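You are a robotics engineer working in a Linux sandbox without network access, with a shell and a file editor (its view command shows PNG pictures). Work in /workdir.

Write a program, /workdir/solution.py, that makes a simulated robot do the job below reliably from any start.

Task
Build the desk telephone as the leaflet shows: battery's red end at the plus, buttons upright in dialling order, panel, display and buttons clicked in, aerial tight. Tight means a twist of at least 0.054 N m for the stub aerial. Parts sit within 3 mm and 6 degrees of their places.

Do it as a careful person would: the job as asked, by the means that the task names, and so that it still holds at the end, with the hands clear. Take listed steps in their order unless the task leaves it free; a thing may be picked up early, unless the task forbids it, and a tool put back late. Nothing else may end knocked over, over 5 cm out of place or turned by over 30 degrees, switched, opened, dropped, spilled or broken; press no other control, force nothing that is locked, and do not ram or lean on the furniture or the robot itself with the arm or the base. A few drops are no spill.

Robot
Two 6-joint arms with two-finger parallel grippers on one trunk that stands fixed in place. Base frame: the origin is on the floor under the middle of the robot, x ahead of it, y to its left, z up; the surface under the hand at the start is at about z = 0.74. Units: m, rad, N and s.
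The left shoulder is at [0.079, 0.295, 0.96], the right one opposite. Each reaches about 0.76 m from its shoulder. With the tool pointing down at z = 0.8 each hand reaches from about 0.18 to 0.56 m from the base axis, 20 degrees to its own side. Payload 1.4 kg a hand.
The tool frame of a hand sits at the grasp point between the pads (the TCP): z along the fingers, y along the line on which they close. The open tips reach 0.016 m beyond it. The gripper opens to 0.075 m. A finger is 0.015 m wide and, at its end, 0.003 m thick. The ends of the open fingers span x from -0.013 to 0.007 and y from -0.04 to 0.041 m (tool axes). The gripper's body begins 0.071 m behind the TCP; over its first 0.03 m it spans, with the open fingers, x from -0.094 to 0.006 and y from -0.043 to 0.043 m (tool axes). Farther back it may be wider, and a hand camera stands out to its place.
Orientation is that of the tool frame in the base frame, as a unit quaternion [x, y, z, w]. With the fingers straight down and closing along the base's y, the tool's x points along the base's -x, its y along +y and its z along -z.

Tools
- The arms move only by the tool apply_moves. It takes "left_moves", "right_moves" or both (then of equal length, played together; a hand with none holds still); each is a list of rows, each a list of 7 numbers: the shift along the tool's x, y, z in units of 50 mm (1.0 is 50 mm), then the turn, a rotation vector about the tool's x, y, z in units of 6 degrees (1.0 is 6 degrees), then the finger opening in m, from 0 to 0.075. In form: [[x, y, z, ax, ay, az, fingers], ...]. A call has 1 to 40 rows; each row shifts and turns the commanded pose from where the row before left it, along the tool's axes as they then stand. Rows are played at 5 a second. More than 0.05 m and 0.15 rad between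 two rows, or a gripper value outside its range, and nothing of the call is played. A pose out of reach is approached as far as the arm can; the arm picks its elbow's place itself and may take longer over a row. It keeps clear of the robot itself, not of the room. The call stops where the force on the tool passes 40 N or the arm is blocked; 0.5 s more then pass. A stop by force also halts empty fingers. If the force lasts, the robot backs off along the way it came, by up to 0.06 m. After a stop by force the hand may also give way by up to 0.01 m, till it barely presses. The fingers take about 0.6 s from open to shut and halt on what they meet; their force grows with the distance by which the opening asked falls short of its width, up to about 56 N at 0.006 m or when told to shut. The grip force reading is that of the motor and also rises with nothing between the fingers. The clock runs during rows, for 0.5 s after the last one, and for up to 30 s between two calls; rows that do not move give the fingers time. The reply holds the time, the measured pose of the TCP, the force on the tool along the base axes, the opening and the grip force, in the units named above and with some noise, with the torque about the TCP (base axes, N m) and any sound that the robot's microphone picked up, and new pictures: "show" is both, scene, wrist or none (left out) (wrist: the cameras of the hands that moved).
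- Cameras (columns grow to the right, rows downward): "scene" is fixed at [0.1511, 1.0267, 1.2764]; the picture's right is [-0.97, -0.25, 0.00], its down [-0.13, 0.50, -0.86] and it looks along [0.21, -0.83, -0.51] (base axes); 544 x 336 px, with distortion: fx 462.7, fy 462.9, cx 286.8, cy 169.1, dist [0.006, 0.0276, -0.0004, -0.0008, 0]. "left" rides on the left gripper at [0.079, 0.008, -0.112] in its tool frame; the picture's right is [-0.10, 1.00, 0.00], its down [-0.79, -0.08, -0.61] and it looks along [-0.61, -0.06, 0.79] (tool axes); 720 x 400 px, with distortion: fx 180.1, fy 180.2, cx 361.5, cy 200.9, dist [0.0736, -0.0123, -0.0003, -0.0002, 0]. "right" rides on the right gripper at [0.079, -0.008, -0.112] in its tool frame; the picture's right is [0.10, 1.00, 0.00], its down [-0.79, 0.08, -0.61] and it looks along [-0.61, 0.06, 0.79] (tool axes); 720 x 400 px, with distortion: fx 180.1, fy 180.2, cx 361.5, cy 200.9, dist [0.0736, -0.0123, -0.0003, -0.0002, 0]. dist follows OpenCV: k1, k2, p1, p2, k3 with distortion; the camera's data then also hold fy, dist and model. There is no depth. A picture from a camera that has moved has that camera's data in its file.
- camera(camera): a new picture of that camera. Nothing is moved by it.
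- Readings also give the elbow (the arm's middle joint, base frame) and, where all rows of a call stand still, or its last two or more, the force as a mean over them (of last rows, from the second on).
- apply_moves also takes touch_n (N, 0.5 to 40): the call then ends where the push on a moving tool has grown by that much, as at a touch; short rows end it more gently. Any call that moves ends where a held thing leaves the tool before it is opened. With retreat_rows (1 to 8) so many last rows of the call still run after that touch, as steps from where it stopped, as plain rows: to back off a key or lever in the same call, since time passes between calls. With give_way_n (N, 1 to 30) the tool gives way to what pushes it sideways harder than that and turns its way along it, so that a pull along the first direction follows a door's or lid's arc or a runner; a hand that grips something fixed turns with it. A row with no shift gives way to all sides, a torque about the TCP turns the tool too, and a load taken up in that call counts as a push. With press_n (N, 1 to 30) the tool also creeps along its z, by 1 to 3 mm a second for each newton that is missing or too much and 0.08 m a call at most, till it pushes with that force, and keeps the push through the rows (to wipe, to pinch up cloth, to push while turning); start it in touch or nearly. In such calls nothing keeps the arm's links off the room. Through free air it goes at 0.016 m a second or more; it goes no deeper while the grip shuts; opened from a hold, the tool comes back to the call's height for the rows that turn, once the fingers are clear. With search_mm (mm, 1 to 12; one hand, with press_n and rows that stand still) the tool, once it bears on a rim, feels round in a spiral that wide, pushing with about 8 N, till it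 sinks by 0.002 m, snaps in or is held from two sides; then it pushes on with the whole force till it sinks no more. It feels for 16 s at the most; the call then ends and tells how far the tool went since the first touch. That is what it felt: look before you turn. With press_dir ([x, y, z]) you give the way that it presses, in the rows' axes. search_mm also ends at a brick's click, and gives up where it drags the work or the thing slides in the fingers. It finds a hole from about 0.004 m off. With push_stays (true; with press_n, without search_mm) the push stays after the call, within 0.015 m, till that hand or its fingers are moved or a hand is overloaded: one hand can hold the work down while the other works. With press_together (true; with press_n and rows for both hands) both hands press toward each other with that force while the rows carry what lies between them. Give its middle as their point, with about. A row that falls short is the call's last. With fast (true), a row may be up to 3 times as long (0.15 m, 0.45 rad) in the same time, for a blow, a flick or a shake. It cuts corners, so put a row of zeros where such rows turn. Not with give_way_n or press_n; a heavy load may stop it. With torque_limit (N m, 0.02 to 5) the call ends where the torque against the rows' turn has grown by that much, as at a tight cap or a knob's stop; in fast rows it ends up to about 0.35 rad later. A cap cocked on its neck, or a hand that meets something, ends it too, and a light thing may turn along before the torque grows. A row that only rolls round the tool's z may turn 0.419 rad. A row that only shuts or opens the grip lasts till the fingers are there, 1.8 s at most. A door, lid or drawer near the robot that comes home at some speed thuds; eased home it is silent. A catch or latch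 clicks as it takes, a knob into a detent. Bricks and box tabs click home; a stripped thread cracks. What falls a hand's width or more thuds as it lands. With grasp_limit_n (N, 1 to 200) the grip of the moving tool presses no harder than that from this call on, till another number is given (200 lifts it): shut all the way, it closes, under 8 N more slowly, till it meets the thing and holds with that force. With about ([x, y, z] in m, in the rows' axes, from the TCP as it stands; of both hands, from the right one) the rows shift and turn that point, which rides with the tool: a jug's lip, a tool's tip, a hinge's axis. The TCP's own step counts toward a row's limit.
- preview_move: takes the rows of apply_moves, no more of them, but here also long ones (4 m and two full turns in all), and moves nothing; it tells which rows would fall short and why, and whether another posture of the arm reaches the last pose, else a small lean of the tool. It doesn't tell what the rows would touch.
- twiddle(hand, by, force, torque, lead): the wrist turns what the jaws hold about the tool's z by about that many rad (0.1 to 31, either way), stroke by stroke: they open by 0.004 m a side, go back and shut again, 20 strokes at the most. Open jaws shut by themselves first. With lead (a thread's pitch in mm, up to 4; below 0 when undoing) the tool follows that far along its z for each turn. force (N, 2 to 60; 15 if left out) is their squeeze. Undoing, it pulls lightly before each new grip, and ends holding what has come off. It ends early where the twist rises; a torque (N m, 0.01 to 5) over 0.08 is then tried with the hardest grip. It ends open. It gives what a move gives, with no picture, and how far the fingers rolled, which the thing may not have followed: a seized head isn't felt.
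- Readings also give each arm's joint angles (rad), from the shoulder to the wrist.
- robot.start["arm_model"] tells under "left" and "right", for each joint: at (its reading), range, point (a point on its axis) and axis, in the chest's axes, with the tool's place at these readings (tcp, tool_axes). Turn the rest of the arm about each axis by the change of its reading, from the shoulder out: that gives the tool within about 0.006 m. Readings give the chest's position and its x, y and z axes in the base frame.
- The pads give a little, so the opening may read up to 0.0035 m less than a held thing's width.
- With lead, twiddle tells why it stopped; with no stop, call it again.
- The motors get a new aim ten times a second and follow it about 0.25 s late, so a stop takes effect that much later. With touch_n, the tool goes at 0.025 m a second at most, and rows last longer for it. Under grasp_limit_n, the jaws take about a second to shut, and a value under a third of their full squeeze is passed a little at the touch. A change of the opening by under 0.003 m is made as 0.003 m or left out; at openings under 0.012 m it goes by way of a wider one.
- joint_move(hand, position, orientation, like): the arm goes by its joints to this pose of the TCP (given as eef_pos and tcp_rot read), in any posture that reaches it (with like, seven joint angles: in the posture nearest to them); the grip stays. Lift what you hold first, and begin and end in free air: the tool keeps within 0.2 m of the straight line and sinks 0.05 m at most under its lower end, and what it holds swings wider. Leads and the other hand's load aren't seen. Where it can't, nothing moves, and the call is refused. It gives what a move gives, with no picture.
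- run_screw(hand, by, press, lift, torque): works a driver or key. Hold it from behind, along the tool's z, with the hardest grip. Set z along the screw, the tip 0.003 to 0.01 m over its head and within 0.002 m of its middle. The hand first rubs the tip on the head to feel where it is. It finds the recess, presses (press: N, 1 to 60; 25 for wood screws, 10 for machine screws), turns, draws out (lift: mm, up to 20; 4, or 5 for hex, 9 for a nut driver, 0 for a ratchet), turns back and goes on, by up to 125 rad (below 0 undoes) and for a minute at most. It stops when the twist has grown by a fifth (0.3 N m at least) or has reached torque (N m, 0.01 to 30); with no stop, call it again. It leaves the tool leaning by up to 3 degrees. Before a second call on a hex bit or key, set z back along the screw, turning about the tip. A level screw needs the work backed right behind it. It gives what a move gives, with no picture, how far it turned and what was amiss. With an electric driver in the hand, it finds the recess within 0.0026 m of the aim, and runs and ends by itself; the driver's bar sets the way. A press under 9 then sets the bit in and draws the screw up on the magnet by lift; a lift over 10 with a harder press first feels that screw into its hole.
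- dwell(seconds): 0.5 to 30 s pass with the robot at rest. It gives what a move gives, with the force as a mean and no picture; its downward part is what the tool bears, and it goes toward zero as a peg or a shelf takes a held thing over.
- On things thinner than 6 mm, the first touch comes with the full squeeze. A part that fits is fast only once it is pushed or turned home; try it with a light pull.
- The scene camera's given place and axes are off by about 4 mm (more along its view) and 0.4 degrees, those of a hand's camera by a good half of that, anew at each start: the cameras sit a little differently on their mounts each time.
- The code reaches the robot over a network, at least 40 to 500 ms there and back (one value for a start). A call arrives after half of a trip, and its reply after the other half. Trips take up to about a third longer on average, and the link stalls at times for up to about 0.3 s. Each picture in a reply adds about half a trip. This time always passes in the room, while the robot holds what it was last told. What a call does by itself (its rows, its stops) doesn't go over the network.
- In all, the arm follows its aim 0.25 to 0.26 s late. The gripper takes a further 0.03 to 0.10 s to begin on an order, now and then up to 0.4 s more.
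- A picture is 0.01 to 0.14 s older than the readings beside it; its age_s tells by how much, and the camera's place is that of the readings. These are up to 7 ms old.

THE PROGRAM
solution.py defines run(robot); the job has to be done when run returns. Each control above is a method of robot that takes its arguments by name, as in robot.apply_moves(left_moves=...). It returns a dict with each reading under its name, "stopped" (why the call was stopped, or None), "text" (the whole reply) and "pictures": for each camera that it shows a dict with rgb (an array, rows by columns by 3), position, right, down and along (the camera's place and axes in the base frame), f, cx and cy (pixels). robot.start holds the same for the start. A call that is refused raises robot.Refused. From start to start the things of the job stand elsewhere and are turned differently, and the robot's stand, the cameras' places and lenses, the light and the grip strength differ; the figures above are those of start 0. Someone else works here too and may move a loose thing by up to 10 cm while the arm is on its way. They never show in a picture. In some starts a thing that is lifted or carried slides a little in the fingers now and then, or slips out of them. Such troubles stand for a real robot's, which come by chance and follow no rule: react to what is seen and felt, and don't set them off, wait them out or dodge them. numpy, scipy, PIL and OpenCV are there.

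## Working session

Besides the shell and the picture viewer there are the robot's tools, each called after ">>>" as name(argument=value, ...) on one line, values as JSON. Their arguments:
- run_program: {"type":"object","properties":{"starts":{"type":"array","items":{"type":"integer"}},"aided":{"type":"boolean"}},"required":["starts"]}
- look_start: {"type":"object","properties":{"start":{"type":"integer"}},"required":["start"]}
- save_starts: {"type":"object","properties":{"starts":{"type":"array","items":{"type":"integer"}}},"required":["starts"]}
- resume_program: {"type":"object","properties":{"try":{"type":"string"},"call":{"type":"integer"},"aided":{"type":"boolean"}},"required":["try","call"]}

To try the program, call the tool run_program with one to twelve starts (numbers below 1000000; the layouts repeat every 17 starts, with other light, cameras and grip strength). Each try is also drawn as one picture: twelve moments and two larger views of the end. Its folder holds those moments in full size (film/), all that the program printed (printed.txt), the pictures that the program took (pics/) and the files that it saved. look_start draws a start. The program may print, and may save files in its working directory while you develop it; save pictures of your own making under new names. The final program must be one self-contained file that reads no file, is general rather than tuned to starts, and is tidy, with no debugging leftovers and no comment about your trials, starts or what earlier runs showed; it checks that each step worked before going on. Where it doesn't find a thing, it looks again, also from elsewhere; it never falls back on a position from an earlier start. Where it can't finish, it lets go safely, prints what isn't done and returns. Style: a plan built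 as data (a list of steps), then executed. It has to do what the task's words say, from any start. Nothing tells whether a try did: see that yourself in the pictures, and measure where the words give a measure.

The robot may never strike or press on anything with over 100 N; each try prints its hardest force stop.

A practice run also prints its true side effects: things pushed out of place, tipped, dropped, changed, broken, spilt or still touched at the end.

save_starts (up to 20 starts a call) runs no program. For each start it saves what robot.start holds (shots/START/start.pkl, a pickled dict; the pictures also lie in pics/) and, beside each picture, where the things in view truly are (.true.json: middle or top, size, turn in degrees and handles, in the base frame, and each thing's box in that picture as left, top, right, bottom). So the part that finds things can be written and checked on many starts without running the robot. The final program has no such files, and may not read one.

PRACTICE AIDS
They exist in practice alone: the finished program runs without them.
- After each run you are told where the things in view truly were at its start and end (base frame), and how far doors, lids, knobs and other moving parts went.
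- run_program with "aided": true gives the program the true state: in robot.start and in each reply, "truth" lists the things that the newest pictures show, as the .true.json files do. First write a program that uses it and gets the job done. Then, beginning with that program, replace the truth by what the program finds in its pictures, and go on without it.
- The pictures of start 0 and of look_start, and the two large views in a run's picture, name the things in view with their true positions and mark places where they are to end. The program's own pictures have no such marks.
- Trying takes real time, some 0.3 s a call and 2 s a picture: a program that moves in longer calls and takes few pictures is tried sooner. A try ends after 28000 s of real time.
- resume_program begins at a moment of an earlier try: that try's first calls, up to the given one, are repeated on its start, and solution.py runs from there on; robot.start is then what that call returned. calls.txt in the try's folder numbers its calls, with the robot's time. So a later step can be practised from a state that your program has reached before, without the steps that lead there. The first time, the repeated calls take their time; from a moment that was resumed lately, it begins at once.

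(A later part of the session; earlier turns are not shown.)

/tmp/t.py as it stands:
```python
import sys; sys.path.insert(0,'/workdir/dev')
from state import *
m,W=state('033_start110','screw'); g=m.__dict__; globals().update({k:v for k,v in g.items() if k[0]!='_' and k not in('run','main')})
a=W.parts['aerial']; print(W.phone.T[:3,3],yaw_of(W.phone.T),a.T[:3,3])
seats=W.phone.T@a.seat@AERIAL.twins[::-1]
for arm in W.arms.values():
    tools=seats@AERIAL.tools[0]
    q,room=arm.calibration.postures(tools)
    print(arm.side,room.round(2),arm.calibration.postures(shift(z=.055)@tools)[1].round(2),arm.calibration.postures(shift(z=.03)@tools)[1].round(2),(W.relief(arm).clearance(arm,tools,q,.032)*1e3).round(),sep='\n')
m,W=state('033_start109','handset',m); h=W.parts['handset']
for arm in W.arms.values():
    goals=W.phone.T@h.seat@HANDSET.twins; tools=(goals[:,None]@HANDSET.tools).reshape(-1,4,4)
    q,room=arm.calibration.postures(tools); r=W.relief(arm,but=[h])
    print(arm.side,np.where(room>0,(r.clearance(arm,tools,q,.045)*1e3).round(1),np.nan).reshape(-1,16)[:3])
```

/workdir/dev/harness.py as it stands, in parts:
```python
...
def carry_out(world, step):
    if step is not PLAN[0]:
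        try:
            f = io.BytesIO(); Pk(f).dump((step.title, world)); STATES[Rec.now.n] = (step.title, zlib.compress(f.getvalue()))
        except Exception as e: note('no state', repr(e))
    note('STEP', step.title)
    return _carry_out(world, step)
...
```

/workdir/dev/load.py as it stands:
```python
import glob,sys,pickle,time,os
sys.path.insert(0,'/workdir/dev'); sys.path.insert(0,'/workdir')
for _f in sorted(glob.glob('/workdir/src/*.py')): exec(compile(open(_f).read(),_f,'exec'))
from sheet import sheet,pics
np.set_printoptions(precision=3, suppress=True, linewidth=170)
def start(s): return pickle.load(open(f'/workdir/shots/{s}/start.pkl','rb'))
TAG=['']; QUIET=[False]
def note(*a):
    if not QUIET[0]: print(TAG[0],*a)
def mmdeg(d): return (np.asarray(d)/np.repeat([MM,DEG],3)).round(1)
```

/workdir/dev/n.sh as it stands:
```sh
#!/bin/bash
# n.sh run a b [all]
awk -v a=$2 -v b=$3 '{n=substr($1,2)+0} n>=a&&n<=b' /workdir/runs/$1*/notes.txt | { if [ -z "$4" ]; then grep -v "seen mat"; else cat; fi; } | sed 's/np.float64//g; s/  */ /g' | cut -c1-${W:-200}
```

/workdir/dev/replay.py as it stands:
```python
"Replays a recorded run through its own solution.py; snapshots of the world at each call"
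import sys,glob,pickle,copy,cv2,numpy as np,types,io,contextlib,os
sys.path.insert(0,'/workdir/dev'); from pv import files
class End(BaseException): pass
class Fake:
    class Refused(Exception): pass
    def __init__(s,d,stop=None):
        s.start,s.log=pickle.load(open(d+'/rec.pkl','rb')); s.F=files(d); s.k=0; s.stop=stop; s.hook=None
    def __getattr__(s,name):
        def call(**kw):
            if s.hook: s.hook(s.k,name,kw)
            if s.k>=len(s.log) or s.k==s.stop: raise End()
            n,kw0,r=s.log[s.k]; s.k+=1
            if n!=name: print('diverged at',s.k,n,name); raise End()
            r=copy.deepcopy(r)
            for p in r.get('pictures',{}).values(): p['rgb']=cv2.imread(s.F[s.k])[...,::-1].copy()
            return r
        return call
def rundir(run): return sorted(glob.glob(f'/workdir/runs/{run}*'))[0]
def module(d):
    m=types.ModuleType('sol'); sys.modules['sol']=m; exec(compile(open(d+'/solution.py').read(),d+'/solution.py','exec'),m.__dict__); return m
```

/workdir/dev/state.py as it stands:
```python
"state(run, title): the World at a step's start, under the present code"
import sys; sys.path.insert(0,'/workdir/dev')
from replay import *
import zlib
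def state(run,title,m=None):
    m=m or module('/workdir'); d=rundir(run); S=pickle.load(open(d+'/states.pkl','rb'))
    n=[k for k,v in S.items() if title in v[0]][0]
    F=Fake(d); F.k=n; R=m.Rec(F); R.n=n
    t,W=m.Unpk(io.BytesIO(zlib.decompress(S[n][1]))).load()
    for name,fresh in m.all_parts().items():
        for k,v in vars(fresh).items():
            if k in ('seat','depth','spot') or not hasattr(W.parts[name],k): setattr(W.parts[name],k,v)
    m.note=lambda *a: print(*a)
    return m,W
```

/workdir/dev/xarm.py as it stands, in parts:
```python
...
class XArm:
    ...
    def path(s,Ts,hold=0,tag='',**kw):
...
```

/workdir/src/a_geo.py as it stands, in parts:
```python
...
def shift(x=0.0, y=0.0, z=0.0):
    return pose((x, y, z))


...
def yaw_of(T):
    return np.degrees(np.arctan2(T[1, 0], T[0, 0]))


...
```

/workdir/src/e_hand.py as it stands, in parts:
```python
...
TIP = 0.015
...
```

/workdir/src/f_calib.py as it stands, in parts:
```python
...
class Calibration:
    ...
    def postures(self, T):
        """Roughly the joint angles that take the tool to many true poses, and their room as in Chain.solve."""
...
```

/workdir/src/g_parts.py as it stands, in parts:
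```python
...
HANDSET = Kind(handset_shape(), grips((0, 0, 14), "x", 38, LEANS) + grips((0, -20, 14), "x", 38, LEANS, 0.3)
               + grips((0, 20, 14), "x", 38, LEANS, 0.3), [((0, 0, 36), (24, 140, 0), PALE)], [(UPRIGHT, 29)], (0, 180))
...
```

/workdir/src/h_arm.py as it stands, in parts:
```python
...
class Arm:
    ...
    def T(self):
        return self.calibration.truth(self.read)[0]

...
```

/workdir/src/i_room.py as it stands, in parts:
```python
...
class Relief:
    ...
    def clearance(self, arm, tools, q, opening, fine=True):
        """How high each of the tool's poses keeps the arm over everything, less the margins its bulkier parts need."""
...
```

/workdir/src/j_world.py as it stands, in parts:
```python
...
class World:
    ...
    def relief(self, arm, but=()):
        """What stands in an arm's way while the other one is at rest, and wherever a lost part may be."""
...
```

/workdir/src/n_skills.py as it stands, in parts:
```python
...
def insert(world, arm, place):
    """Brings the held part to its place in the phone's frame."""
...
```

```bash
cd /workdir; export OMP_NUM_THREADS=1 OPENBLAS_NUM_THREADS=1; sed -i 's/STATES\[Rec.now.n\] = (step.title, zlib.compress(f.getvalue()))/STATES.setdefault(Rec.now.n, (step.title, zlib.compress(f.getvalue())))/' dev/harness.py; sed -i "s/'033_start110','screw'/'033_start110','hands clear'/" /tmp/t.py; python /tmp/t.py; dev/n.sh 033_start110 28 60; dev/n.sh 033_start110 780 840
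```

```text
[ 0.45 -0.03  0.75] -90.04856508038928 [ 0.52 -0.11  0.78]
left
[-1.3  -1.33 -1.34 -1.32 -1.28 -1.21 -1.12 -1.02 -0.92 -0.82 -0.73 -0.65 -0.59 -0.87 -1.02 -0.73 -0.62 -0.68 -0.77 -0.87 -0.97 -1.07 -1.17 -1.24]
[-1.42 -1.45 -1.46 -1.44 -1.39 -1.32 -1.24 -1.14 -1.04 -0.93 -0.84 -0.76 -0.71 -0.87 -1.02 -0.73 -0.73 -0.8  -0.88 -0.98 -1.09 -1.19 -1.28 -1.36]
[-1.36 -1.39 -1.4  -1.38 -1.33 -1.26 -1.18 -1.08 -0.98 -0.88 -0.78 -0.71 -0.65 -0.87 -1.02 -0.73 -0.67 -0.74 -0.83 -0.92 -1.03 -1.13 -1.22 -1.3 ]
[28. 28. 36. 36. 36. 36. 36. 36. 28. 28. 28. 28. 22. 22. 31. 36. 36. 36. 31. 26. 26. 22. 22. 28.]
right
[-0.24 -0.19 -0.02  0.09  0.17  0.17 -0.11 -0.37 -0.65 -0.94 -0.94 -0.66 -0.37 -0.08  0.19  0.18  0.1  -0.   -0.18 -0.24 -0.28 -0.3  -0.3  -0.28]
[-0.36 -0.3  -0.23 -0.13  0.05  0.12 -0.11 -0.37 -0.65 -0.94 -0.94 -0.66 -0.37 -0.08  0.13  0.05 -0.09 -0.22 -0.29 -0.36 -0.4  -0.42 -0.42 -0.4 ]
[-0.3  -0.24 -0.17  0.02  0.12  0.17 -0.11 -0.37 -0.65 -0.94 -0.94 -0.66 -0.37 -0.08  0.19  0.13  0.04 -0.16 -0.23 -0.29 -0.34 -0.37 -0.37 -0.34]
[28. 28. 36. 36. 36. 36. 36. 36. 28. 28. 28. 28. 22. 22. 31. 36. 36. 36. 31. 26. 26. 22. 22. 28.]
#30 base 0.57/0.57 0.25/0.21 0.17/0.16 0.16/0.15
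#30 panel 0.72/0.52 0.20/0.21 0.18/0.23 0.17/0.28
#30 handset 0.60/0.67 0.35/0.26 0.33/0.24 0.32/0.26
#30 board 0.63/0.73
#30 display 0.55/0.55 0.20/0.16 0.17/0.21 0.15/0.14
#30 battery 0.76/0.56 0.09/0.18
#30 speaker 0.73/0.73 0.23/0.22 0.22/0.20 0.21/0.16
#30 aerial 0.47/0.67 0.23/0.21 0.16/0.24 0.15/0.35
#30 button 1 0.84/0.52 0.75/0.58 0.74/0.56 0.73/0.63 0.73/0.44 0.73/0.61 0.71/0.68 0.68/0.44 0.65/0.57 0.64/0.53 0.61/0.63 0.59/0.49 0.59/0.58 0.28/0.28 0.24/0.25 0.23/0.23 0.22/0.19 0.22/0.22 0.22/0.
#30 base 0.60/0.62 0.26/0.25 0.17/0.16 0.17/0.14
#30 panel 0.78/0.60 0.21/0.22 0.18/0.25 0.18/0.31
#30 handset 0.62/0.71 0.33/0.26 0.31/0.24 0.31/0.27
#30 board 0.65/0.76
#30 display 0.58/0.64 0.20/0.12 0.18/0.18 0.15/0.16
#30 battery 0.76/0.57 0.09/0.19
#30 speaker 0.74/0.75 0.23/0.22 0.21/0.19 0.20/0.16
#30 aerial 0.47/0.70 0.22/0.16 0.16/0.24 0.16/0.25
#30 button 1 0.83/0.58 0.79/0.62 0.79/0.55 0.77/0.57 0.74/0.63 0.73/0.67 0.73/0.66 0.72/0.62 0.72/0.62 0.71/0.68 0.71/0.70 0.68/0.61 0.63/0.72 0.24/0.25 0.23/0.23 0.23/0.25 0.22/0.19 0.22/0.22 0.22/0.
#30 STEP set the base in place
#30 bench 233 now 0.62 best [0.62 0.97 1.04]
#30 choice 0 [ 0.45 -0.03] -176 0.62 0.62 ((3.1322535360723034), np.int64(0))
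#30 choice 2 [ 0.45 -0.03] -90 1.68 1.88 ((3.0852107907120194), np.int64(2))
#30 choice 9 [ 0.46 -0.03] 180 1.75 1.75 ((3.0852107907120194), np.int64(2))
#30 choice 36 [ 0.48 -0.02] -165 2.17 2.17 ((3.0852107907120194), np.int64(2))
#30 choice 3 [ 0.45 -0.02] 90 2.51 3.17 ((3.0852107907120194), np.int64(2))
#30 choice 43 [ 0.48 -0. ] 165 2.6 2.6 ((3.0852107907120194), np.int64(2))
#32 take base right lean 19 sup 0.30 [ 1.9 -5.3 -0.2 0.1 -0.1 1. ]
#32 TROUBLE set the base in place the base is not where it was
#36 check base 0.28 [-5.57 -6.07 0.12]
#43 base 0.45/0.71 0.28/0.27 0.19/0.27 0.18/0.22
#43 bench 233 now 2.84 best [1. 1.07 1.12]
#43 choice 2 [ 0.45 -0.03] -90 1.76 2.2 ((3.3877868318324245), np.int64(2))
#43 choice 9 [ 0.46 -0.03] 180 1.81 1.86 ((3.3877868318324245), np.int64(2))
#43 choice 36 [ 0.48 -0.02] -165 2.2 2.25 ((3.3877868318324245), np.int64(2))
#43 choice 3 [ 0.45 -0.02] 90 2.57 3.23 ((3.3877868318324245), np.int64(2))
#43 choice 43 [ 0.48 -0. ] 165 2.61 2.65 ((3.3877868318324245), np.int64(2))
#43 choice 0 [ 0.5 -0.03] -175 2.84 2.84 ((3.3877868318324245), np.int64(2))
#46 take base right lean 29 sup 0.77 [-0.2 -0.2 -0.2 0.1 -0.3 -0.2]
#51 grip [-0.6 0.1 0. 0.3 -0.3 -0.2] w 2.7 sup 0.73 [-0.6 -0.1 -0.3 0.2 -0. -0.4] sz 0.52
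#54 MEND [ 9.3 6.9 1.7 2. -2.4 1.3]
#54 held 0.30 -> 0.71 [ 0.8 0.3 1.3 -0.8 0. 0.5] 1.59
#56 put z -0.5 -1.22 tilt 1
#59 lies 0.78 [ 0. 0. -0. -0. -0. -0.]
#59 STEP fit the speaker
#59 hop speaker 0.11 None [0 0]
#781 done button # 0.97 [-0.2 0.2 0.4 0.2 -1.5 0.1] ['snap']
#781 STEP stand the aerial on its stud
#781 hop aerial 4.20 11 [0 0]
#783 take aerial right lean 17 sup 0.64 [ 0.3 -0.3 0.2 0.1 0. -0.1]
#788 grip [-0.6 0. -0.5 -0.2 0.2 0.2] w 13.4 sup 0.63 [ 0.7 -0. -0. 0. -0.1 -0.1] sz 0.33
#791 held 0.81 -> 0.84 [ 0.1 -0. -0.3 -0. -1.5 0. ] 0.00
#793 put z 0.2 1.15 tilt 93
#796 lies 0.82 [-1.4 -1.9 0.1 0.2 0.1 0.1]
#796 hop aerial 2.38 9 [0 0]
#798 take aerial right lean 37 sup 0.89 [-0.4 1.1 -0. -0.1 -0. 0. ]
#804 grip [ 0.4 0.8 1.1 -0.2 -0.1 -0.2] w 12.2 sup 0.82 [ 1.2 -0.5 0.8 0.3 -0. -0.3] sz 0.29
#807 held 0.83 -> 0.83 [-0.4 0. 0.5 0. -0.8 -0.1] 0.00
#809 put z 0.1 2.02 tilt 1
#812 lies 0.81 [ 2.5 -1.1 0. 0.1 0.1 5.6]
#812 hop aerial 0.15 None [0 0]
#814 take aerial right lean 1 sup 0.74 [-0.2 0.3 -0.1 0.7 -0.1 -0.1]
#819 grip [ 0.7 -0.8 0.2 -0. -0.1 0.3] w 12.2 sup 0.59 [-0.8 0.1 0.1 -0.1 -0.3 -0. ] sz 0.22
#822 held 0.53 -> 0.55 [ 0.1 -0.1 0.2 -0.1 0.1 0. ] 0.00
#822 sight off [ 4.5 -3.7 23. 0.4 -0. -1.5] push -0.29
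#824 held 0.45 -> 0.45 [ 0. -0.1 0.2 0. 0.1 0. ] 0.00
#824 sight off [-1.6 -2.4 11. -0.5 0.5 -0.1] push 1.05
#827 settled in 3 [-0.2 -0. -0.2 -0.5 0.5 0.1]
#828 kin [ 0.4 -1. 1.4 -0.6 0.2 0.1] 
#829 press 1.7 [2.66, 1.68, 8.91] [ 525.3 -110.2 831.8] 
#830 held 0.25 -> 0.33 [-0.9 -0.3 0.4 0.3 -1.2 0. ] 0.05
#830 sight off [ 0.3 -0.8 1.9 -0.7 0.1 0.2] push 8.66
#834 done aerial 0.51 [ 0.1 0.6 0.3 0.3 -0. -0.2] []
#834 STEP screw the aerial tight
#834 strokes left 30 inf
#834 TROUBLE screw the aerial tight no hand can turn the aerial
#834 strokes left 30 inf
#834 TROUBLE screw the aerial tight no hand can turn the aerial
#834 strokes left 30 inf
#834 TROUBLE screw the aerial tight no hand can turn the aerial
#834 strokes left 30 inf
#834 TROUBLE screw the aerial tight no hand can turn the aerial
#834 strokes left 30 inf
#834 TROUBLE screw the aerial tight no hand can turn the aerial
#834 strokes left 30 inf
#834 TROUBLE screw the aerial tight no hand can turn the aerial
#834 STEP take the hands clearTraceback (most recent call last):
  File "/tmp/t.py", line 14, in <module>
    print(arm.side,np.where(room>0,(r.clearance(arm,tools,q,.045)*1e3).round(1),np.nan).reshape(-1,16)[:3])
                   ~~~~~~~~~~~~~~~~~~~~~~~~~~~~~~~~~~~~~~~~~~~~~~~~~~~~~~~~~~~~~~~~~~~~~~~~~~~~^^^^^^^
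ValueError: cannot reshape array of size 92 into shape (16)
```

```bash
cd /workdir; export OMP_NUM_THREADS=1 OPENBLAS_NUM_THREADS=1; cat > /tmp/t.py <<'E'
import sys; sys.path.insert(0,'/workdir/dev')
from state import *
m,W=state('033_start109','handset'); g=m.__dict__; globals().update({k:v for k,v in g.items() if k[0]!='_' and k not in('run','main')})
h=W.parts['handset']; print(W.phone.T[:3,3],yaw_of(W.phone.T),h.T[:3,3],yaw_of(h.T))
tips=(HANDSET.tools@shift(z=TIP))[:,:3,3]
print((tips*1e3).round().T)
for arm in W.arms.values():
  for name,P in (('seat',W.phone.T@h.seat),('pick',h.T)):
    goals=P@HANDSET.twins; tools=(goals[:,None]@HANDSET.tools).reshape(-1,4,4)
    q,room=arm.calibration.postures(tools); r=W.relief(arm,but=[h])
    print(arm.side,name); print(np.where(room>0,(r.clearance(arm,tools,q,.045)*1e3).round(1),np.nan).reshape(2,-1)[0])
E
python /tmp/t.py; grep -l "base is not where" runs/0[23]*/notes.txt | while read f; do echo $f; grep "TROUBLE.*base is not where" $f | head -3; done
```

```text
[ 0.44 -0.01  0.75] -135.92830584383557 [0.59 0.37 0.75] 39.94737251746386
[[  0.   0.   0.   0.   0.   0.   0.   0.   0.   0.   0.   0.   0.   0.   0.   0.   0.   0.   0.   0.   0.   0.   0.   0.   0.   0.   0.   0.   0.   0.   0.   0.   0.
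    0.   0.   0.   0.   0.   0.   0.   0.   0.   0.   0.   0.   0.]
 [  0.   0.   0.   0.   0.   0.   0.   0.   0.   0.   0.   0.   0.   0.   0.   0. -20. -20. -20. -20. -20. -20. -20. -20. -20. -20. -20. -20. -20. -20. -20.  20.  20.
   20.  20.  20.  20.  20.  20.  20.  20.  20.  20.  20.  20.  20.]
 [ 14.  14.  14.  14.  14.  14.  14.  14.  14.  14.  14.  14.  14.  14.  14.  14.  14.  14.  14.  14.  14.  14.  14.  14.  14.  14.  14.  14.  14.  14.  14.  14.  14.
   14.  14.  14.  14.  14.  14.  14.  14.  14.  14.  14.  14.  14.]]
left seat
[ nan  nan  nan  nan -4.  -5.  -6.  -6.9  nan  nan  nan  nan  nan  nan  nan  nan  nan  nan -2.8 -2.5 -2.1 -6.  -3.9  nan  nan  nan  nan  nan  nan  nan  nan  nan  nan
  nan  nan -3.2 -3.6 -2.6 -7.   nan  nan  nan  nan  nan  nan  nan]
left pick
[10.4 11.4 12.4  nan  nan  nan  nan  nan  nan  nan  nan  nan  nan 11.3 10.3  9.4 11.4  nan  nan  nan  nan  nan  nan  nan  nan  nan  nan  nan 11.3 10.3  9.4 10.4 11.4
 12.4 13.5  nan  nan  nan  nan  nan  nan  nan 12.4 11.3 10.3  9.4]
right seat
[nan nan nan nan nan nan nan nan nan nan nan nan nan nan nan nan nan nan nan nan nan nan nan nan nan nan nan nan nan nan nan nan nan nan nan nan nan nan nan nan nan nan
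 nan nan nan nan]
right pick
[nan nan nan nan nan nan nan nan nan nan nan nan nan nan nan nan nan nan nan nan nan nan nan nan nan nan nan nan nan nan nan nan nan nan nan nan nan nan nan nan nan nan
 nan nan nan nan]
runs/020_start51/notes.txt
#105 TROUBLE fit the display the base is not where it was
runs/020_start59/notes.txt
#180 TROUBLE fit the display the base is not where it was
runs/032_start105/notes.txt
#33 TROUBLE set the base in place the base is not where it was
#37 TROUBLE set the base in place the base is not where it was
#41 TROUBLE set the base in place the base is not where it was
runs/033_start110/notes.txt
#32 TROUBLE set the base in place the base is not where it was
```

```bash
cd /workdir; for f in runs/0[23]*/notes.txt; do echo -n "$(basename $(dirname $f)): "; grep "TROUBLE" $f | sed 's/TROUBLE //' | grep -E "not where it was|left the|no longer seen|held up" | head -4 | cut -c1-70 | tr '\n' ';'; echo; done | tail -50
```

```text
020_start51: #94 fit the display the left arm was held up: stopped in row 1 (left h;#105 fit the display the base is not where it was;#109 fit the display the left arm was held up: stopped in row 3 (left ;#113 fit the display the left arm was held up: stopped in row 2 (left ;
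020_start54: #106 fit the display the display is not where it was;
020_start57: 
020_start59: #98 fit the display the display is not where it was;#168 fit the display the right arm was held up: stopped in row 1 (righ;#180 fit the display the base is not where it was;#290 screw on the aerial the display is no longer seen in the fingers;
032_start102: #400 fit button 3 the button 3 is not where it was;
032_start103: 
032_start104: #39 set the base in place the left arm was held up: stopped in row 1 (;#42 set the base in place the base is no longer seen in the fingers;#45 set the base in place the base is no longer seen in the fingers;#48 set the base in place the base is no longer seen in the fingers;
032_start105: #33 set the base in place the base is not where it was;#37 set the base in place the base is not where it was;#41 set the base in place the base is not where it was;#45 set the base in place the base is not where it was;
032_start106: 
032_start107: #261 fit button 2 the right arm was held up: stopped in row 5 (right h;#988 lay the handset in its cradle the left arm was held up: out of re;
032_start108: 
033_start109: 
033_start110: #32 set the base in place the base is not where it was;
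033_start111: 
033_start112: #464 fit button 3 the button 3 is not where it was;#470 fit button 3 the button 3 is not where it was;#476 fit button 3 the button 3 is not where it was;#482 fit button 3 the button 3 is not where it was;
033_start113: #460 fit button 7 the right arm was held up: out of reach;
033_start114: 
```

```bash
cd /workdir; cat dev/calls.py; dev/n.sh 033_start112 425 470 | cut -c1-190
```

```text
"calls.py run a b : readings of calls a..b"
import sys; sys.path.insert(0,'/workdir/dev')
from load import *
np.set_printoptions(precision=1,suppress=True,linewidth=200)
d=sorted(glob.glob(f'/workdir/runs/{sys.argv[1]}*'))[0]; st,log=pickle.load(open(d+'/rec.pkl','rb')); a,b=map(int,sys.argv[2:4])
rd=lambda r,s: pose(r[s+'_eef_pos'],Rotation.from_quat(r[s+'_tcp_rot']).as_matrix()); A={s:rd(st,s) for s in ('left','right')}
for k,(n,kw,r) in enumerate(log,1):
    if n=='camera':
        if a<=k<=b: print(k,'camera',kw['camera'])
        continue
    s=kw.get('hand') or ('left' if 'left_moves' in kw else 'right')
    for row in kw.get(s+'_moves',[]):
        row=np.array(row); A[s]=A[s]@pose((row[:3]*.05).round(4),rotation((row[3:6]*6*DEG).round(4)))
    ex=' | '.join(l for l in r['text'].split('\n') if not re.match(r'(t:|left|right|chest|truth|picture)',l))
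    T=rd(r,s)
    if a<=k<=b or (ex and len(sys.argv)>4): print(k,n[:5],s[0],len(kw.get(s+'_moves',[])),T[:3,3]*1e3,'z',(T[:3,2]*100).round(),'yaw %.0f'%yaw_of(T),'lag',gap(T,A[s])/np.repeat([MM,DEG],3),'F',r[s+'_force'],'w',r[s+'_width'],ex[:300])
    if r['stopped'] or n!='apply_moves': A[s]=T
#425 held 0.26 -> 0.26 [-0.1 0. -0. 0. -0.2 -0. ] 0.00
#425 sight off [-0.4 1.5 3.4 0.2 -0.4 0.3] push 7.66
#426 press 4.0 [-2.85, 1.81, 14.07] [438. 146.9 798.3] 
#427 press 7.3 [-0.63, 1.17, 20.67] [437.7 146.9 797.8] 
#428 press 8.8 [-0.1, 0.83, 23.15] [437.7 147. 797.5] 
#432 done button 3 0.54 [ 1.9 0.9 0.3 1.6 0.2 -2.2] []
#438 press 4.0 [4.19, -0.97, 12.2] [439.3 142.6 806.7] 
#439 press 8.0 [-0.9, 0.28, 15.19] [439.2 142.4 805.7] 
#440 press 12.0 [-0.51, 0.54, 20.36] [438.9 142.7 804.9] 
#441 press 14.5 [1.76, -0.09, 24.03] [437.5 143. 803.8] 
#442 press 16.0 [0.76, 0.14, 25.78] [437.5 143.1 803.4] 
#443 press 17.5 [2.86, -0.44, 27.3] [436.7 142.7 803. ] 
#450 press 4.0 [4.21, -0.93, 11.26] [438.8 142.1 805.8] 
#451 press 8.0 [1.77, 0.26, 13.35] [438.3 141.8 805. ] 
#452 press 12.0 [0.79, 0.17, 17.75] [438.4 142.2 804.1] 
#453 press 16.0 [0.55, 0.63, 24.29] [437.9 142.2 803.3] 
#454 press 19.6 [1.33, 0.39, 27.55] [436.1 142.8 801.9] 
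#455 press 22.1 [1.91, 0.39, 29.43] [435.4 143. 799.9] 
#456 press 23.9 [2.9, 0.01, 30.68] [435.3 143.1 798.9] 
#457 press 25.4 [3.23, -0.07, 30.43] [434.6 143.4 797.9] 
#458 press 26.9 [3.83, -0.19, 32.8] [434.2 143.1 797.5] 
#459 press 28.4 [4.42, -0.03, 35.08] [434.1 143.1 797.2] 
#460 TROUBLE fit button 3 the button 3 does not click in
#462 hop button 3 0.15 None [96. 81.]
#464 take button 3 left lean 1 sup 0.38 [ 2.7 -3.6 0. -0. -0. 4.9]
#464 TROUBLE fit button 3 the button 3 is not where it was
#468 check button 3 0.55 [-1.94 -2.55 -0.4 ]
#468 hop button 3 0.10 None [96. 81.]
#470 take button 3 left lean 3 sup 0.44 [-0.1 2.1 0. 0.3 -0. -3.8]
#470 TROUBLE fit button 3 the button 3 is not where it was
```

```bash
cd /workdir; dev/n.sh 033_start112 385 425 | cut -c1-190; cd dev; python calls.py 033_start112 398 412
```

```text
#385 settled in 1 [-0.1 0.1 0.3 0.1 0.2 -0.1]
#386 kin [-1.1 0.7 6.1 0. 0.4 -0.2] 
#387 sway (3, 0) [0.3, -1.39, 15.79] [438.3 148. 802.7] 
#388 sway (-3, 0) [-3.83, 2.89, 14.56] [437. 144.9 802.6] 
#389 sway (0, 3) [1.19, -0.01, 17.63] [437.1 146. 802.5] 
#390 sway (0, -3) [-4.93, 1.3, 16.61] [438.6 147.2 802.5] 
#391 sway (4, -3) [-1.72, -0.96, 17.44] [438.4 148.3 802.2] 
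#392 sway (4, 3) [1.1, -0.4, 18.02] [437.5 148. 801.7] 
#393 sway (-4, 3) [-2.61, 3.3, 18.3] [436.5 145.2 801.6] 
#394 sway (-4, -3) [-4.46, 2.4, 20.15] [437.5 145.3 801.6] 
#396 held 0.38 -> 0.38 [ 0.1 0.1 0.1 -0. 0.1 0.1] -0.00
#396 sight off [-0.8 1.1 7. 0.5 0.3 0.9] push 20.17
#399 held 0.25 -> 0.26 [-0.3 0.1 0.3 -0. -1.1 0. ] 0.00
#399 sight off [-2.9 2.1 15.5 0.6 0.9 0.9] push 0.28
#401 settled in 2 [-0.2 0.6 0.5 0. -0. -0.2]
#402 kin [-1.3 0.8 5.5 -0. -0. -0.2] 
#403 sway (3, 0) [0.9, -0.75, 13.61] [438. 148.1 802.3] 
#404 sway (-3, 0) [-3.44, 2.86, 13.75] [437.2 145.3 802. ] 
#405 sway (0, 3) [1.31, 0.37, 16.21] [436.9 145.8 802. ] 
#406 sway (0, -3) [-5.04, 2.0, 16.02] [438.5 147.6 801.6] 
#407 sway (4, -3) [-0.62, -0.85, 18.27] [438.5 148.7 801.4] 
#408 sway (4, 3) [0.66, -0.23, 18.58] [437.8 149.1 800.9] 
#409 sway (-4, 3) [-2.49, 3.4, 16.61] [436.9 145.8 801.3] 
#410 sway (-4, -3) [-4.39, 2.62, 18.45] [437.9 146.3 801.1] 
#412 held 0.12 -> 0.35 [-0.5 -0. -1.8 0. -0.4 -0.1] 0.37
#412 sight off [-0.5 2.3 6.2 0.8 0.1 -0. ] push 19.49
#415 held 0.18 -> 0.22 [ 0. 0. 1. -0. -0.5 -0. ] 0.03
#415 sight off [-2.2 2.2 16. 0.6 0.6 -0. ] push 0.77
#419 settled in 4 [-0.4 -0. 1.1 -0.1 -0. -0. ]
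#420 kin [-1.4 1.1 5.2 -0.1 0.2 0. ] 
#421 sway (3, 0) [0.88, -1.14, 13.8] [438.2 148.2 801.7] 
#422 sway (-3, 0) [-3.89, 2.88, 12.18] [437.3 145.2 801.5] 
#423 sway (0, 3) [1.38, 0.3, 10.59] [437.5 146.2 799.4] 
#425 held 0.26 -> 0.26 [-0.1 0. -0. 0. -0.2 -0. ] 0.00
#425 sight off [-0.4 1.5 3.4 0.2 -0.4 0.3] push 7.66
398 apply l 8 [434.  153.7 812.7] z [ -0. -17. -98.] yaw 94 lag [-1.1  0.9  0.1  0.5  0.5  0.9] F [1.1, -0.3, 0.0] w 0.019 
399 apply l 1 [434.  153.7 812.6] z [ -0. -17. -98.] yaw 94 lag [-1.1  0.9 -0.   0.5  0.5  0.9] F [2.4, -0.8, -0.1] w 0.019 
400 apply l 8 [437.2 151.9 808.7] z [  1. -19. -98.] yaw 93 lag [-0.5  0.9  1.6  0.4  0.4  0.7] F [-1.0, 0.2, 0.7] w 0.0187 
401 apply l 8 [436.5 152.5 807.5] z [  1. -19. -98.] yaw 93 lag [-0.9  1.6  1.4  0.5  0.5  0.7] F [-1.9, 0.4, -0.1] w 0.0187 
402 apply l 3 [435.4 152.7 802.5] z [  1. -19. -98.] yaw 93 lag [-2.   1.8  5.4  0.5  0.4  0.6] F [1.1, -0.8, 14.4] w 0.0187 
403 apply l 3 [435.6 153.7 802.5] z [  1. -19. -98.] yaw 93 lag [-1.8 -0.1  5.9  0.2  0.6  0.9] F [0.8, -1.1, 13.3] w 0.0187 
404 apply l 3 [434.8 150.9 802.2] z [  0. -19. -98.] yaw 93 lag [-2.6  3.1  6.1  0.5  0.8  0.5] F [-2.8, 2.1, 14.0] w 0.0187 
405 apply l 3 [434.5 151.4 802.2] z [  1. -19. -98.] yaw 92 lag [0.1 0.5 6.7 0.3 0.2 0.5] F [1.6, -1.0, 16.2] w 0.0187 
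406 apply l 3 [436.1 153.2 801.8] z [ -0. -18. -98.] yaw 93 lag [-4.3  2.3  6.8  0.7  1.1  0.8] F [-4.6, 0.7, 16.2] w 0.0187 
407 apply l 3 [436.1 154.3 801.6] z [ -0. -19. -98.] yaw 93 lag [-4.3 -0.5  7.1  0.1  1.2  1.1] F [0.0, -1.1, 17.2] w 0.0187 
408 apply l 3 [435.5 154.7 801.1] z [  2. -20. -98.] yaw 93 lag [ 1.1 -0.1  7.1 -0.3  0.1  0.9] F [-0.1, 0.0, 17.8] w 0.0187 
409 apply l 3 [434.5 151.4 801.5] z [  2. -18. -98.] yaw 92 lag [0.1 4.5 8.  0.9 0.  0.4] F [-1.5, 3.2, 16.6] w 0.0187 
410 apply l 3 [435.5 151.9 801.3] z [ -0. -17. -99.] yaw 93 lag [-4.9  5.   8.3  1.4  1.   0.6] F [-5.5, 2.4, 18.7] w 0.0187 
411 apply l 3 [435.4 153.1 801.1] z [  0. -17. -99.] yaw 93 lag [-3.5  4.2  8.1  1.3  0.8  0.7] F [0.1, 0.3, 19.5] w 0.0187 
412 apply l 1 [435.4 153.2 801. ] z [  0. -17. -99.] yaw 93 lag [-3.5  4.3  8.   1.3  0.8  0.7] F [-0.2, 1.0, 18.8] w 0.0187 
```

```bash
cd /workdir; dev/n.sh 033_start112 360 385 | cut -c1-190; cd dev; python calls.py 033_start112 364 380
```

```text
#363 grip [-0.5 -0.2 -0.3 0.5 -0.6 0. ] w 19.0 sup 0.22 [-1. 0. 0.1 -0. 0. 0. ] sz 0.31
#366 held 0.34 -> 0.35 [ 0.2 -0. 0. -0. 0.6 0. ] 0.00
#366 sight off [-2.1 3.2 23.6 0.9 0.5 1.1] push 0.82
#368 held 0.24 -> 0.30 [ 0. 0.3 0.9 -0.1 -0.5 0. ] 0.05
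#368 sight off [ 0.2 -0.3 12.3 -0.1 -0.1 0.1] push 1.85
#370 settled in 2 [ 0.4 -0.5 0.2 -0.1 0. 0. ]
#371 kin [-0.4 -0.8 6.4 -0. 0.1 -0.1] 
#372 sway (3, 0) [0.45, -0.94, 15.16] [439.2 147.6 803.1] 
#373 sway (-3, 0) [-3.91, 2.47, 14.4] [438.2 144.7 802.8] 
#374 sway (0, 3) [1.02, -0.26, 17.14] [438. 145.6 802.6] 
#375 sway (0, -3) [-4.38, 1.59, 16.01] [439.2 146.6 802.6] 
#376 sway (4, -3) [-1.18, -1.35, 17.62] [439.5 148. 802.6] 
#377 sway (4, 3) [0.82, -0.29, 18.47] [438.2 146.8 802.4] 
#378 sway (-4, 3) [-2.63, 3.32, 18.22] [437.8 144.4 802.3] 
#379 sway (-4, -3) [-4.84, 2.03, 18.4] [438.9 144.9 802.6] 
#381 held 0.24 -> 0.53 [ 0.4 0.2 1.3 -0.1 0.6 0. ] 0.35
#381 sight off [ 0.6 0.4 7.6 0.7 -0. -0.4] push 19.23
#384 held 0.28 -> 0.34 [ 0.1 0. 0.5 -0. -0. -0. ] 0.03
#384 sight off [-2.6 1.3 15. 0.7 0.6 -0.3] push 1.28
#385 settled in 1 [-0.1 0.1 0.3 0.1 0.2 -0.1]
364 apply l 1 [355.3 -86.3 792.5] z [ 23.  -1. -97.] yaw -176 lag [ 1.6 -0.9 -5.6 -0.  -0.2  0.1] F [-1.0, 0.4, -2.2] w 0.019 
365 apply l 21 [434.2 154.5 820.2] z [  0. -17. -99.] yaw 94 lag [-2.6  2.2  0.1  0.8  0.4  0.9] F [-2.6, 1.1, 0.1] w 0.019 
366 apply l 1 [434.4 154.4 820.2] z [  0. -17. -99.] yaw 94 lag [-2.4  2.1  0.1  0.7  0.4  0.9] F [-2.8, 1.8, 0.3] w 0.019 
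367 apply l 3 [436.7 151.7 809.1] z [  1. -19. -98.] yaw 93 lag [-2.1  2.3  0.6  0.6  0.3  1.1] F [-1.2, 0.5, 1.4] w 0.019 
368 apply l 1 [436.6 151.7 809.1] z [  1. -19. -98.] yaw 93 lag [-2.2  2.3  0.6  0.6  0.3  1.1] F [-0.2, -0.6, 1.5] w 0.019 
369 apply l 8 [438.1 151.1 808.7] z [  1. -19. -98.] yaw 93 lag [-0.7  1.5  1.6  0.6  0.3  1.1] F [-1.3, 0.7, 2.1] w 0.019 
370 apply l 8 [436.8 151.5 807. ] z [  1. -19. -98.] yaw 93 lag [-0.9  1.3  1.   0.6  0.5  1. ] F [-1.6, 1.5, 0.7] w 0.019 
371 apply l 3 [436.1 151.1 803.2] z [  1. -19. -98.] yaw 93 lag [-1.7  1.   5.9  0.7  0.5  0.9] F [-0.6, 1.9, 11.6] w 0.019 
372 apply l 3 [436.8 153.3 803.1] z [  1. -19. -98.] yaw 93 lag [-1.   0.2  6.3  0.4  0.4  1.2] F [0.8, -1.0, 14.3] w 0.019 
373 apply l 3 [435.8 150.4 802.8] z [  0. -19. -98.] yaw 93 lag [-2.   3.3  6.5  0.7  0.7  0.8] F [-4.4, 2.7, 14.0] w 0.019 
374 apply l 3 [435.6 151.2 802.6] z [  2. -19. -98.] yaw 93 lag [0.8 1.2 6.8 0.4 0.  0.8] F [1.3, -0.2, 17.2] w 0.019 
375 apply l 3 [436.8 152.3 802.6] z [  0. -18. -98.] yaw 93 lag [-4.   2.3  7.4  0.8  0.8  1. ] F [-3.7, 1.7, 17.6] w 0.019 
376 apply l 3 [437.1 153.7 802.6] z [  0. -19. -98.] yaw 93 lag [-3.7 -0.3  7.9  0.3  1.   1.2] F [-0.5, -0.5, 17.8] w 0.019 
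377 apply l 3 [435.8 152.4 802.4] z [  2. -20. -98.] yaw 93 lag [ 1.  -1.6  8.2 -0.2 -0.2  0.9] F [0.8, -0.1, 17.7] w 0.019 
378 apply l 3 [435.4 150.1 802.3] z [  1. -18. -98.] yaw 92 lag [ 0.6  4.   8.6  1.2 -0.   0.3] F [-2.8, 3.8, 19.1] w 0.019 
379 apply l 3 [436.5 150.6 802.6] z [ -0. -17. -99.] yaw 93 lag [-4.3  4.6  9.4  1.6  0.9  0.6] F [-5.8, 2.4, 18.6] w 0.019 
380 apply l 3 [436.6 151.8 802.4] z [  0. -17. -99.] yaw 93 lag [-2.7  3.8  9.2  1.5  0.7  0.6] F [0.2, 0.0, 18.8] w 0.019 
```

```bash
cd /workdir; dev/n.sh 033_start112 350 364 | cut -c1-190; cd dev; python calls.py 033_start112 351 364; cd ..; python dev/ins.py 033; cat dev/ins.py
```

```text
#350 held 0.49 -> 0.62 [1.2 0. 0.1 0. 3.7 0. ] 0.12
#350 sight off [-0.3 -1.1 0.7 -0.6 -0.1 -0.2] push 6.3
#354 done button 2 0.90 [ 0. 1.4 1.5 -3.9 1.1 0.2] ['snap']
#354 STEP fit button 3
#354 hop button 3 0.17 None [96. 81.]
#356 take button 3 left lean 8 sup 0.82 [ 0.3 0. 0. -0.7 -3.5 1.5]
#363 grip [-0.5 -0.2 -0.3 0.5 -0.6 0. ] w 19.0 sup 0.22 [-1. 0. 0.1 -0. 0. 0. ] sz 0.31
351 apply l 3 [468.4 154.7 796.7] z [  1. -36. -93.] yaw 93 lag [-0.5  0.7  2.5  0.   0.4  0.4] F [-1.2, 0.1, 5.6] w 0.019 
352 apply l 3 [469.2 154.1 796.7] z [  1. -36. -93.] yaw 93 lag [0.3 0.1 2.5 0.  0.4 0.4] F [-4.0, 0.5, 3.7] w 0.027 
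353 apply l 1 [473.6 153.  822.6] z [  2. -36. -93.] yaw 93 lag [ 4.5 -1.2 -4.2 -0.2 -0.9  0.1] F [0.4, -0.7, -1.6] w 0.027 
354 apply l 1 [469.8 154.  823.2] z [  0. -36. -93.] yaw 93 lag [ 0.7 -0.2 -3.6  0.1  0.1 -0. ] F [0.1, -1.2, -1.3] w 0.027 
355 apply l 20 [353.8 -86.8 805.9] z [ 14.  -1. -99.] yaw -178 lag [-0.7 -1.4  1.7  0.1  0.7 -0.4] F [0.3, 0.9, 0.5] w 0.032 
356 apply l 1 [353.9 -86.8 805.8] z [ 14.  -1. -99.] yaw -178 lag [-0.6 -1.4  1.6  0.1  0.7 -0.4] F [-1.1, 0.9, 2.3] w 0.032 
357 apply l 3 [350.3 -86.8 780.2] z [ 20.  -2. -98.] yaw -176 lag [-4.1 -2.7 -1.9 -0.1  1.7 -0.4] F [2.7, -6.2, 0.9] w 0.032 
358 apply l 8 [358.3 -89.9 778.7] z [ 22.  -4. -98.] yaw -175 lag [ 0.1 -7.   3.2 -1.5  0.6  0.1] F [-1.9, -1.0, 3.0] w 0.032 
359 apply l 8 [353.2 -79.  771.9] z [ 22.   1. -98.] yaw -176 lag [-0.5 -0.4  1.4 -0.2  0.5  0.6] F [-2.8, 4.0, 0.4] w 0.032 
360 apply l 8 [355.9 -84.5 774. ] z [ 23.  -0. -97.] yaw -176 lag [ 1.6  0.8  1.7  0.3 -0.1  0.9] F [-0.1, 1.3, 1.1] w 0.032 
361 apply l 8 [353.3 -85.9 773.4] z [ 23.  -1. -97.] yaw -176 lag [ 1.2  0.8  1.2  0.3 -0.1  0.6] F [-0.8, 0.7, 0.7] w 0.032 
362 apply l 4 [353.6 -85.7 773.1] z [ 22.  -1. -97.] yaw -176 lag [1.5 1.  0.9 0.1 0.1 0.6] F [-3.9, 4.5, 0.5] w 0.019 
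363 apply l 1 [353.6 -85.8 773. ] z [ 22.  -1. -97.] yaw -176 lag [1.5 0.9 0.8 0.1 0.1 0.6] F [-3.4, 5.4, 1.5] w 0.019 
364 apply l 1 [355.3 -86.3 792.5] z [ 23.  -1. -97.] yaw -176 lag [ 1.6 -0.9 -5.6 -0.  -0.2  0.1] F [-1.0, 0.4, -2.2] w 0.019 
speaker 6 repeat 0
   mean [ 0.2  0.2 -0.4  0.1 -0.1  0. ] sd [0.3 0.3 0.4 0.3 0.2 0.4]
      109 #61 1 [ 0.   0.7 -0.4] [ 0.2  0.7 -0.2  0.2 -0.  -0.1]
      110 #81 1 [-0.2  0.2 -0.1] [-0.4 -0.2  0.1 -0.5  0.2  0.9]
      111 #68 1 [-0.2 -0.   0.5] [ 0.6 -0.3 -1.2  0.4  0.  -0.1]
      112 #63 1 [ 0.4 -0.5 -0.5] [ 0.5  0.2 -0.7  0.  -0.3 -0.4]
      113 #63 1 [-0.4  0.2 -0.7] [-0.1  0.4 -0.5  0.1 -0.1 -0. ]
      114 #63 1 [-0.5  0.1 -1. ] [ 0.1  0.1 -0.   0.5 -0.3 -0.3]
battery 6 repeat 0
   mean [ 0.1 -0.1 -0.8  0.  -0.2  0. ] sd [0.2 0.2 0.7 0.2 0.2 0.2]
      109 #96 1 [ 0.5 -0.2 -1.3] [ 0.2  0.  -1.4  0.1 -0.3 -0.3]
      110 #109 1 [ 0.2  1.  -1.3] [-0.1  0.1 -0.6 -0.2 -0.5  0.5]
      111 #92 1 [ 0.8  0.2 -1. ] [ 0.4 -0.2 -1.2  0.3  0.1  0. ]
      112 #90 1 [-0.5 -0.4 -1.5] [-0.   0.1 -1.2 -0.2 -0.3 -0.1]
      113 #85 1 [-0.1  0.2 -1.2] [ 0.3  0.1 -0.8  0.2  0.1 -0.1]
      114 #87 1 [ 0.1 -0.2  0.4] [-0.1 -0.4  0.7 -0.1 -0.1  0.1]
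board 5 repeat 0
   mean [ 0.   0.1 -0.5  0.1 -0.  -0.2] sd [0.3 0.3 0.4 0.1 0.1 0.3]
      109 #124 1 [-0.9  0.7  1.4] [ 0.  -0.  -0.6 -0.  -0.2 -0.5]
      110 #136 1 [-0.2 -0.2  1.2] [-0.4  0.4 -0.4 -0.1 -0.1 -0.6]
      111 #115 1 [-0.6  0.5  1.4] [ 0.1 -0.5 -0.4  0.2 -0.   0.1]
      112 #131 1 [-0.2 -0.3  2.6] [-0.   0.1  0.   0.1  0.2  0.2]
      113 #108 1 [0.1 0.1 1.9] [ 0.5  0.4 -1.1  0.3 -0.1 -0.2]
panel 5 repeat 0
   mean [ 0.2  0.1  0.5  0.1  0.1 -0.1] sd [0.6 0.3 0.2 0.4 0.3 0.1]
      109 #148 1 [-0.2 -0.7  0.1] [ 0.5 -0.3  0.5  0.   0.3 -0.2]
      110 #175 1 [-0.2  0.6  0.5] [-0.2  0.6  0.4  0.6 -0.2 -0.2]
      111 #140 1 [-0.2  0.6  1.9] [-0.3 -0.   0.5 -0.   0.2  0.2]
      112 #156 1 [0.6 0.1 2.6] [ 1.3  0.3  0.1 -0.4 -0.2 -0.1]
      113 #132 1 [-0.7  0.1  1.3] [-0.1 -0.2  0.8  0.5  0.4 -0. ]
display 6 repeat 0
   mean [-0.  -0.1  0.7 -0.1 -0.2  0.1] sd [0.4 0.4 0.3 0.3 0.3 0.2]
      109 #189 1 [-0.8 -0.2  7.4] [-0.4 -0.8  1.3 -0.2  0.   0.3]
      110 #244 1 [-0.1 -0.   5. ] [ 0.   0.6  0.8  0.4 -0.7 -0.1]
      111 #188 1 [0.7 0.1 7.7] [-0.6 -0.2  0.4 -0.5  0.   0.3]
      111 #225 1 [-0.1  0.3  6.9] [ 0.6 -0.1  0.4  0.4 -0.4 -0. ]
      112 #201 1 [0.3 0.2 6.1] [-0.   0.2  0.5 -0.2 -0.1  0.5]
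      113 #172 1 [ 0.2 -0.9  6.3] [ 0.2 -0.4  0.7 -0.3 -0.  -0.2]
button 61 repeat 5
   mean [ 0.2  0.1  0.2  0.  -0.1 -0. ] sd [0.5 0.5 1.9 0.4 0.4 0.3]
      110 #297 1 [ 0.3 -0.8  2.9] [ 0.1  0.5  3.6 -0.4 -0.  -0.5]
      110 #313 2 [1.2 1.7 4. ] [ 0.7  0.2 -0.3  0.1 -0.6  0. ]
      110 #399 1 [1.5 1.2 4.9] [ 0.3  0.4  4.9 -0.  -0.2  0. ]
      110 #411 2 [-0.4 -0.2  4.6] [-0.  -0.   0.3 -0.  -0.3 -0.1]
      112 #381 1 [-0.4 -0.8  6.4] [ 0.6  0.4  7.6  0.7 -0.  -0.4]
      112 #396 2 [-1.1  0.7  6.1] [-0.8  1.1  7.   0.5  0.3  0.9]
      112 #412 3 [-1.3  0.8  5.5] [-0.5  2.3  6.2  0.8  0.1 -0. ]
      112 #425 4 [-1.4  1.1  5.2] [-0.4  1.5  3.4  0.2 -0.4  0.3]
aerial 4 repeat 0
   mean [-0.  -0.   1.7 -0.2  0.  -0.1] sd [0.3 0.6 0.3 0.4 0.1 0.3]
      109 #719 1 [0.2 0.2 1. ] [ 0.3 -0.1  1.5 -0.2  0.1 -0.1]
      110 #830 1 [ 0.4 -1.   1.4] [ 0.3 -0.8  1.9 -0.7  0.1  0.2]
      111 #798 1 [ 0.1 -0.3  1.2] [-0.2  0.   1.4 -0.1  0.1  0. ]
      113 #681 1 [-1.2  0.2  4. ] [-0.4  0.8  2.1  0.3 -0.2 -0.5]
handset 8 repeat 4
   mean [-1.4  1.3  1.7  0.2  0.3  0.1] sd [1.2 0.6 0.6 0.1 0.2 0.1]
      109 #1105 1 [-0.2  0.1  3.1] [-0.2  0.8  1.1  0.1 -0.1  0.2]
      111 #919 1 [-0.2 -1.6  2. ] [ 0.4 -0.   1.1  0.1 -0.   0.4]
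      113 #821 1 [-2.   1.3  2.9] [-2.2  1.6  2.6  0.3  0.5  0.1]
      113 #832 2 [-1.6  1.1  4.4] [-2.2  1.8  2.3  0.3  0.4  0.1]
      113 #842 3 [-2.1  1.1  4.2] [-2.2  1.8  2.2  0.3  0.4  0.1]
      113 #855 4 [-1.4  0.6  4.2] [-2.3  1.7  2.1  0.3  0.4  0.1]
      113 #865 5 [-2.2  1.5  3.6] [-2.6  1.7  1.6  0.3  0.4  0.1]
      113 #897 1 [ 0.8 -0.2  2.8] [ 0.1  0.7  0.7  0.1  0.1 -0. ]
"insertion statistics of runs: ins.py 032"
import sys,glob,re,numpy as np,collections
rows=collections.defaultdict(list)
for d in sorted(sum((glob.glob(f'/workdir/runs/{p}*') for p in sys.argv[1:]),[])):
    try: L=open(d+'/notes.txt').read().split('\n')
    except: continue
    name=None; kin=None
    for l in L:
        m=re.search(r'hop (\w+)',l)
        if m: name=m.group(1); att=0
        v=lambda: np.array(re.search(r'\[(.*?)\]',l).group(1).split(),float)
        if ' kin ' in l: kin=v(); att+=1
        if 'sight off' in l and kin is not None:
            rows[name].append((d[-3:],l.split()[0],att,kin,v())); kin=None
for n,r in rows.items():
    print(n,len(r),'repeat',sum(x[2]>1 for x in r))
    A=np.array([x[4] for x in r]); print('   mean',A.mean(0).round(1),'sd',A.std(0).round(1))
    for x in r:
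        if n!='button' or x[2]>1 or x[4][2]>3.5: print('     ',*x[:3],x[3][:3],x[4])
```

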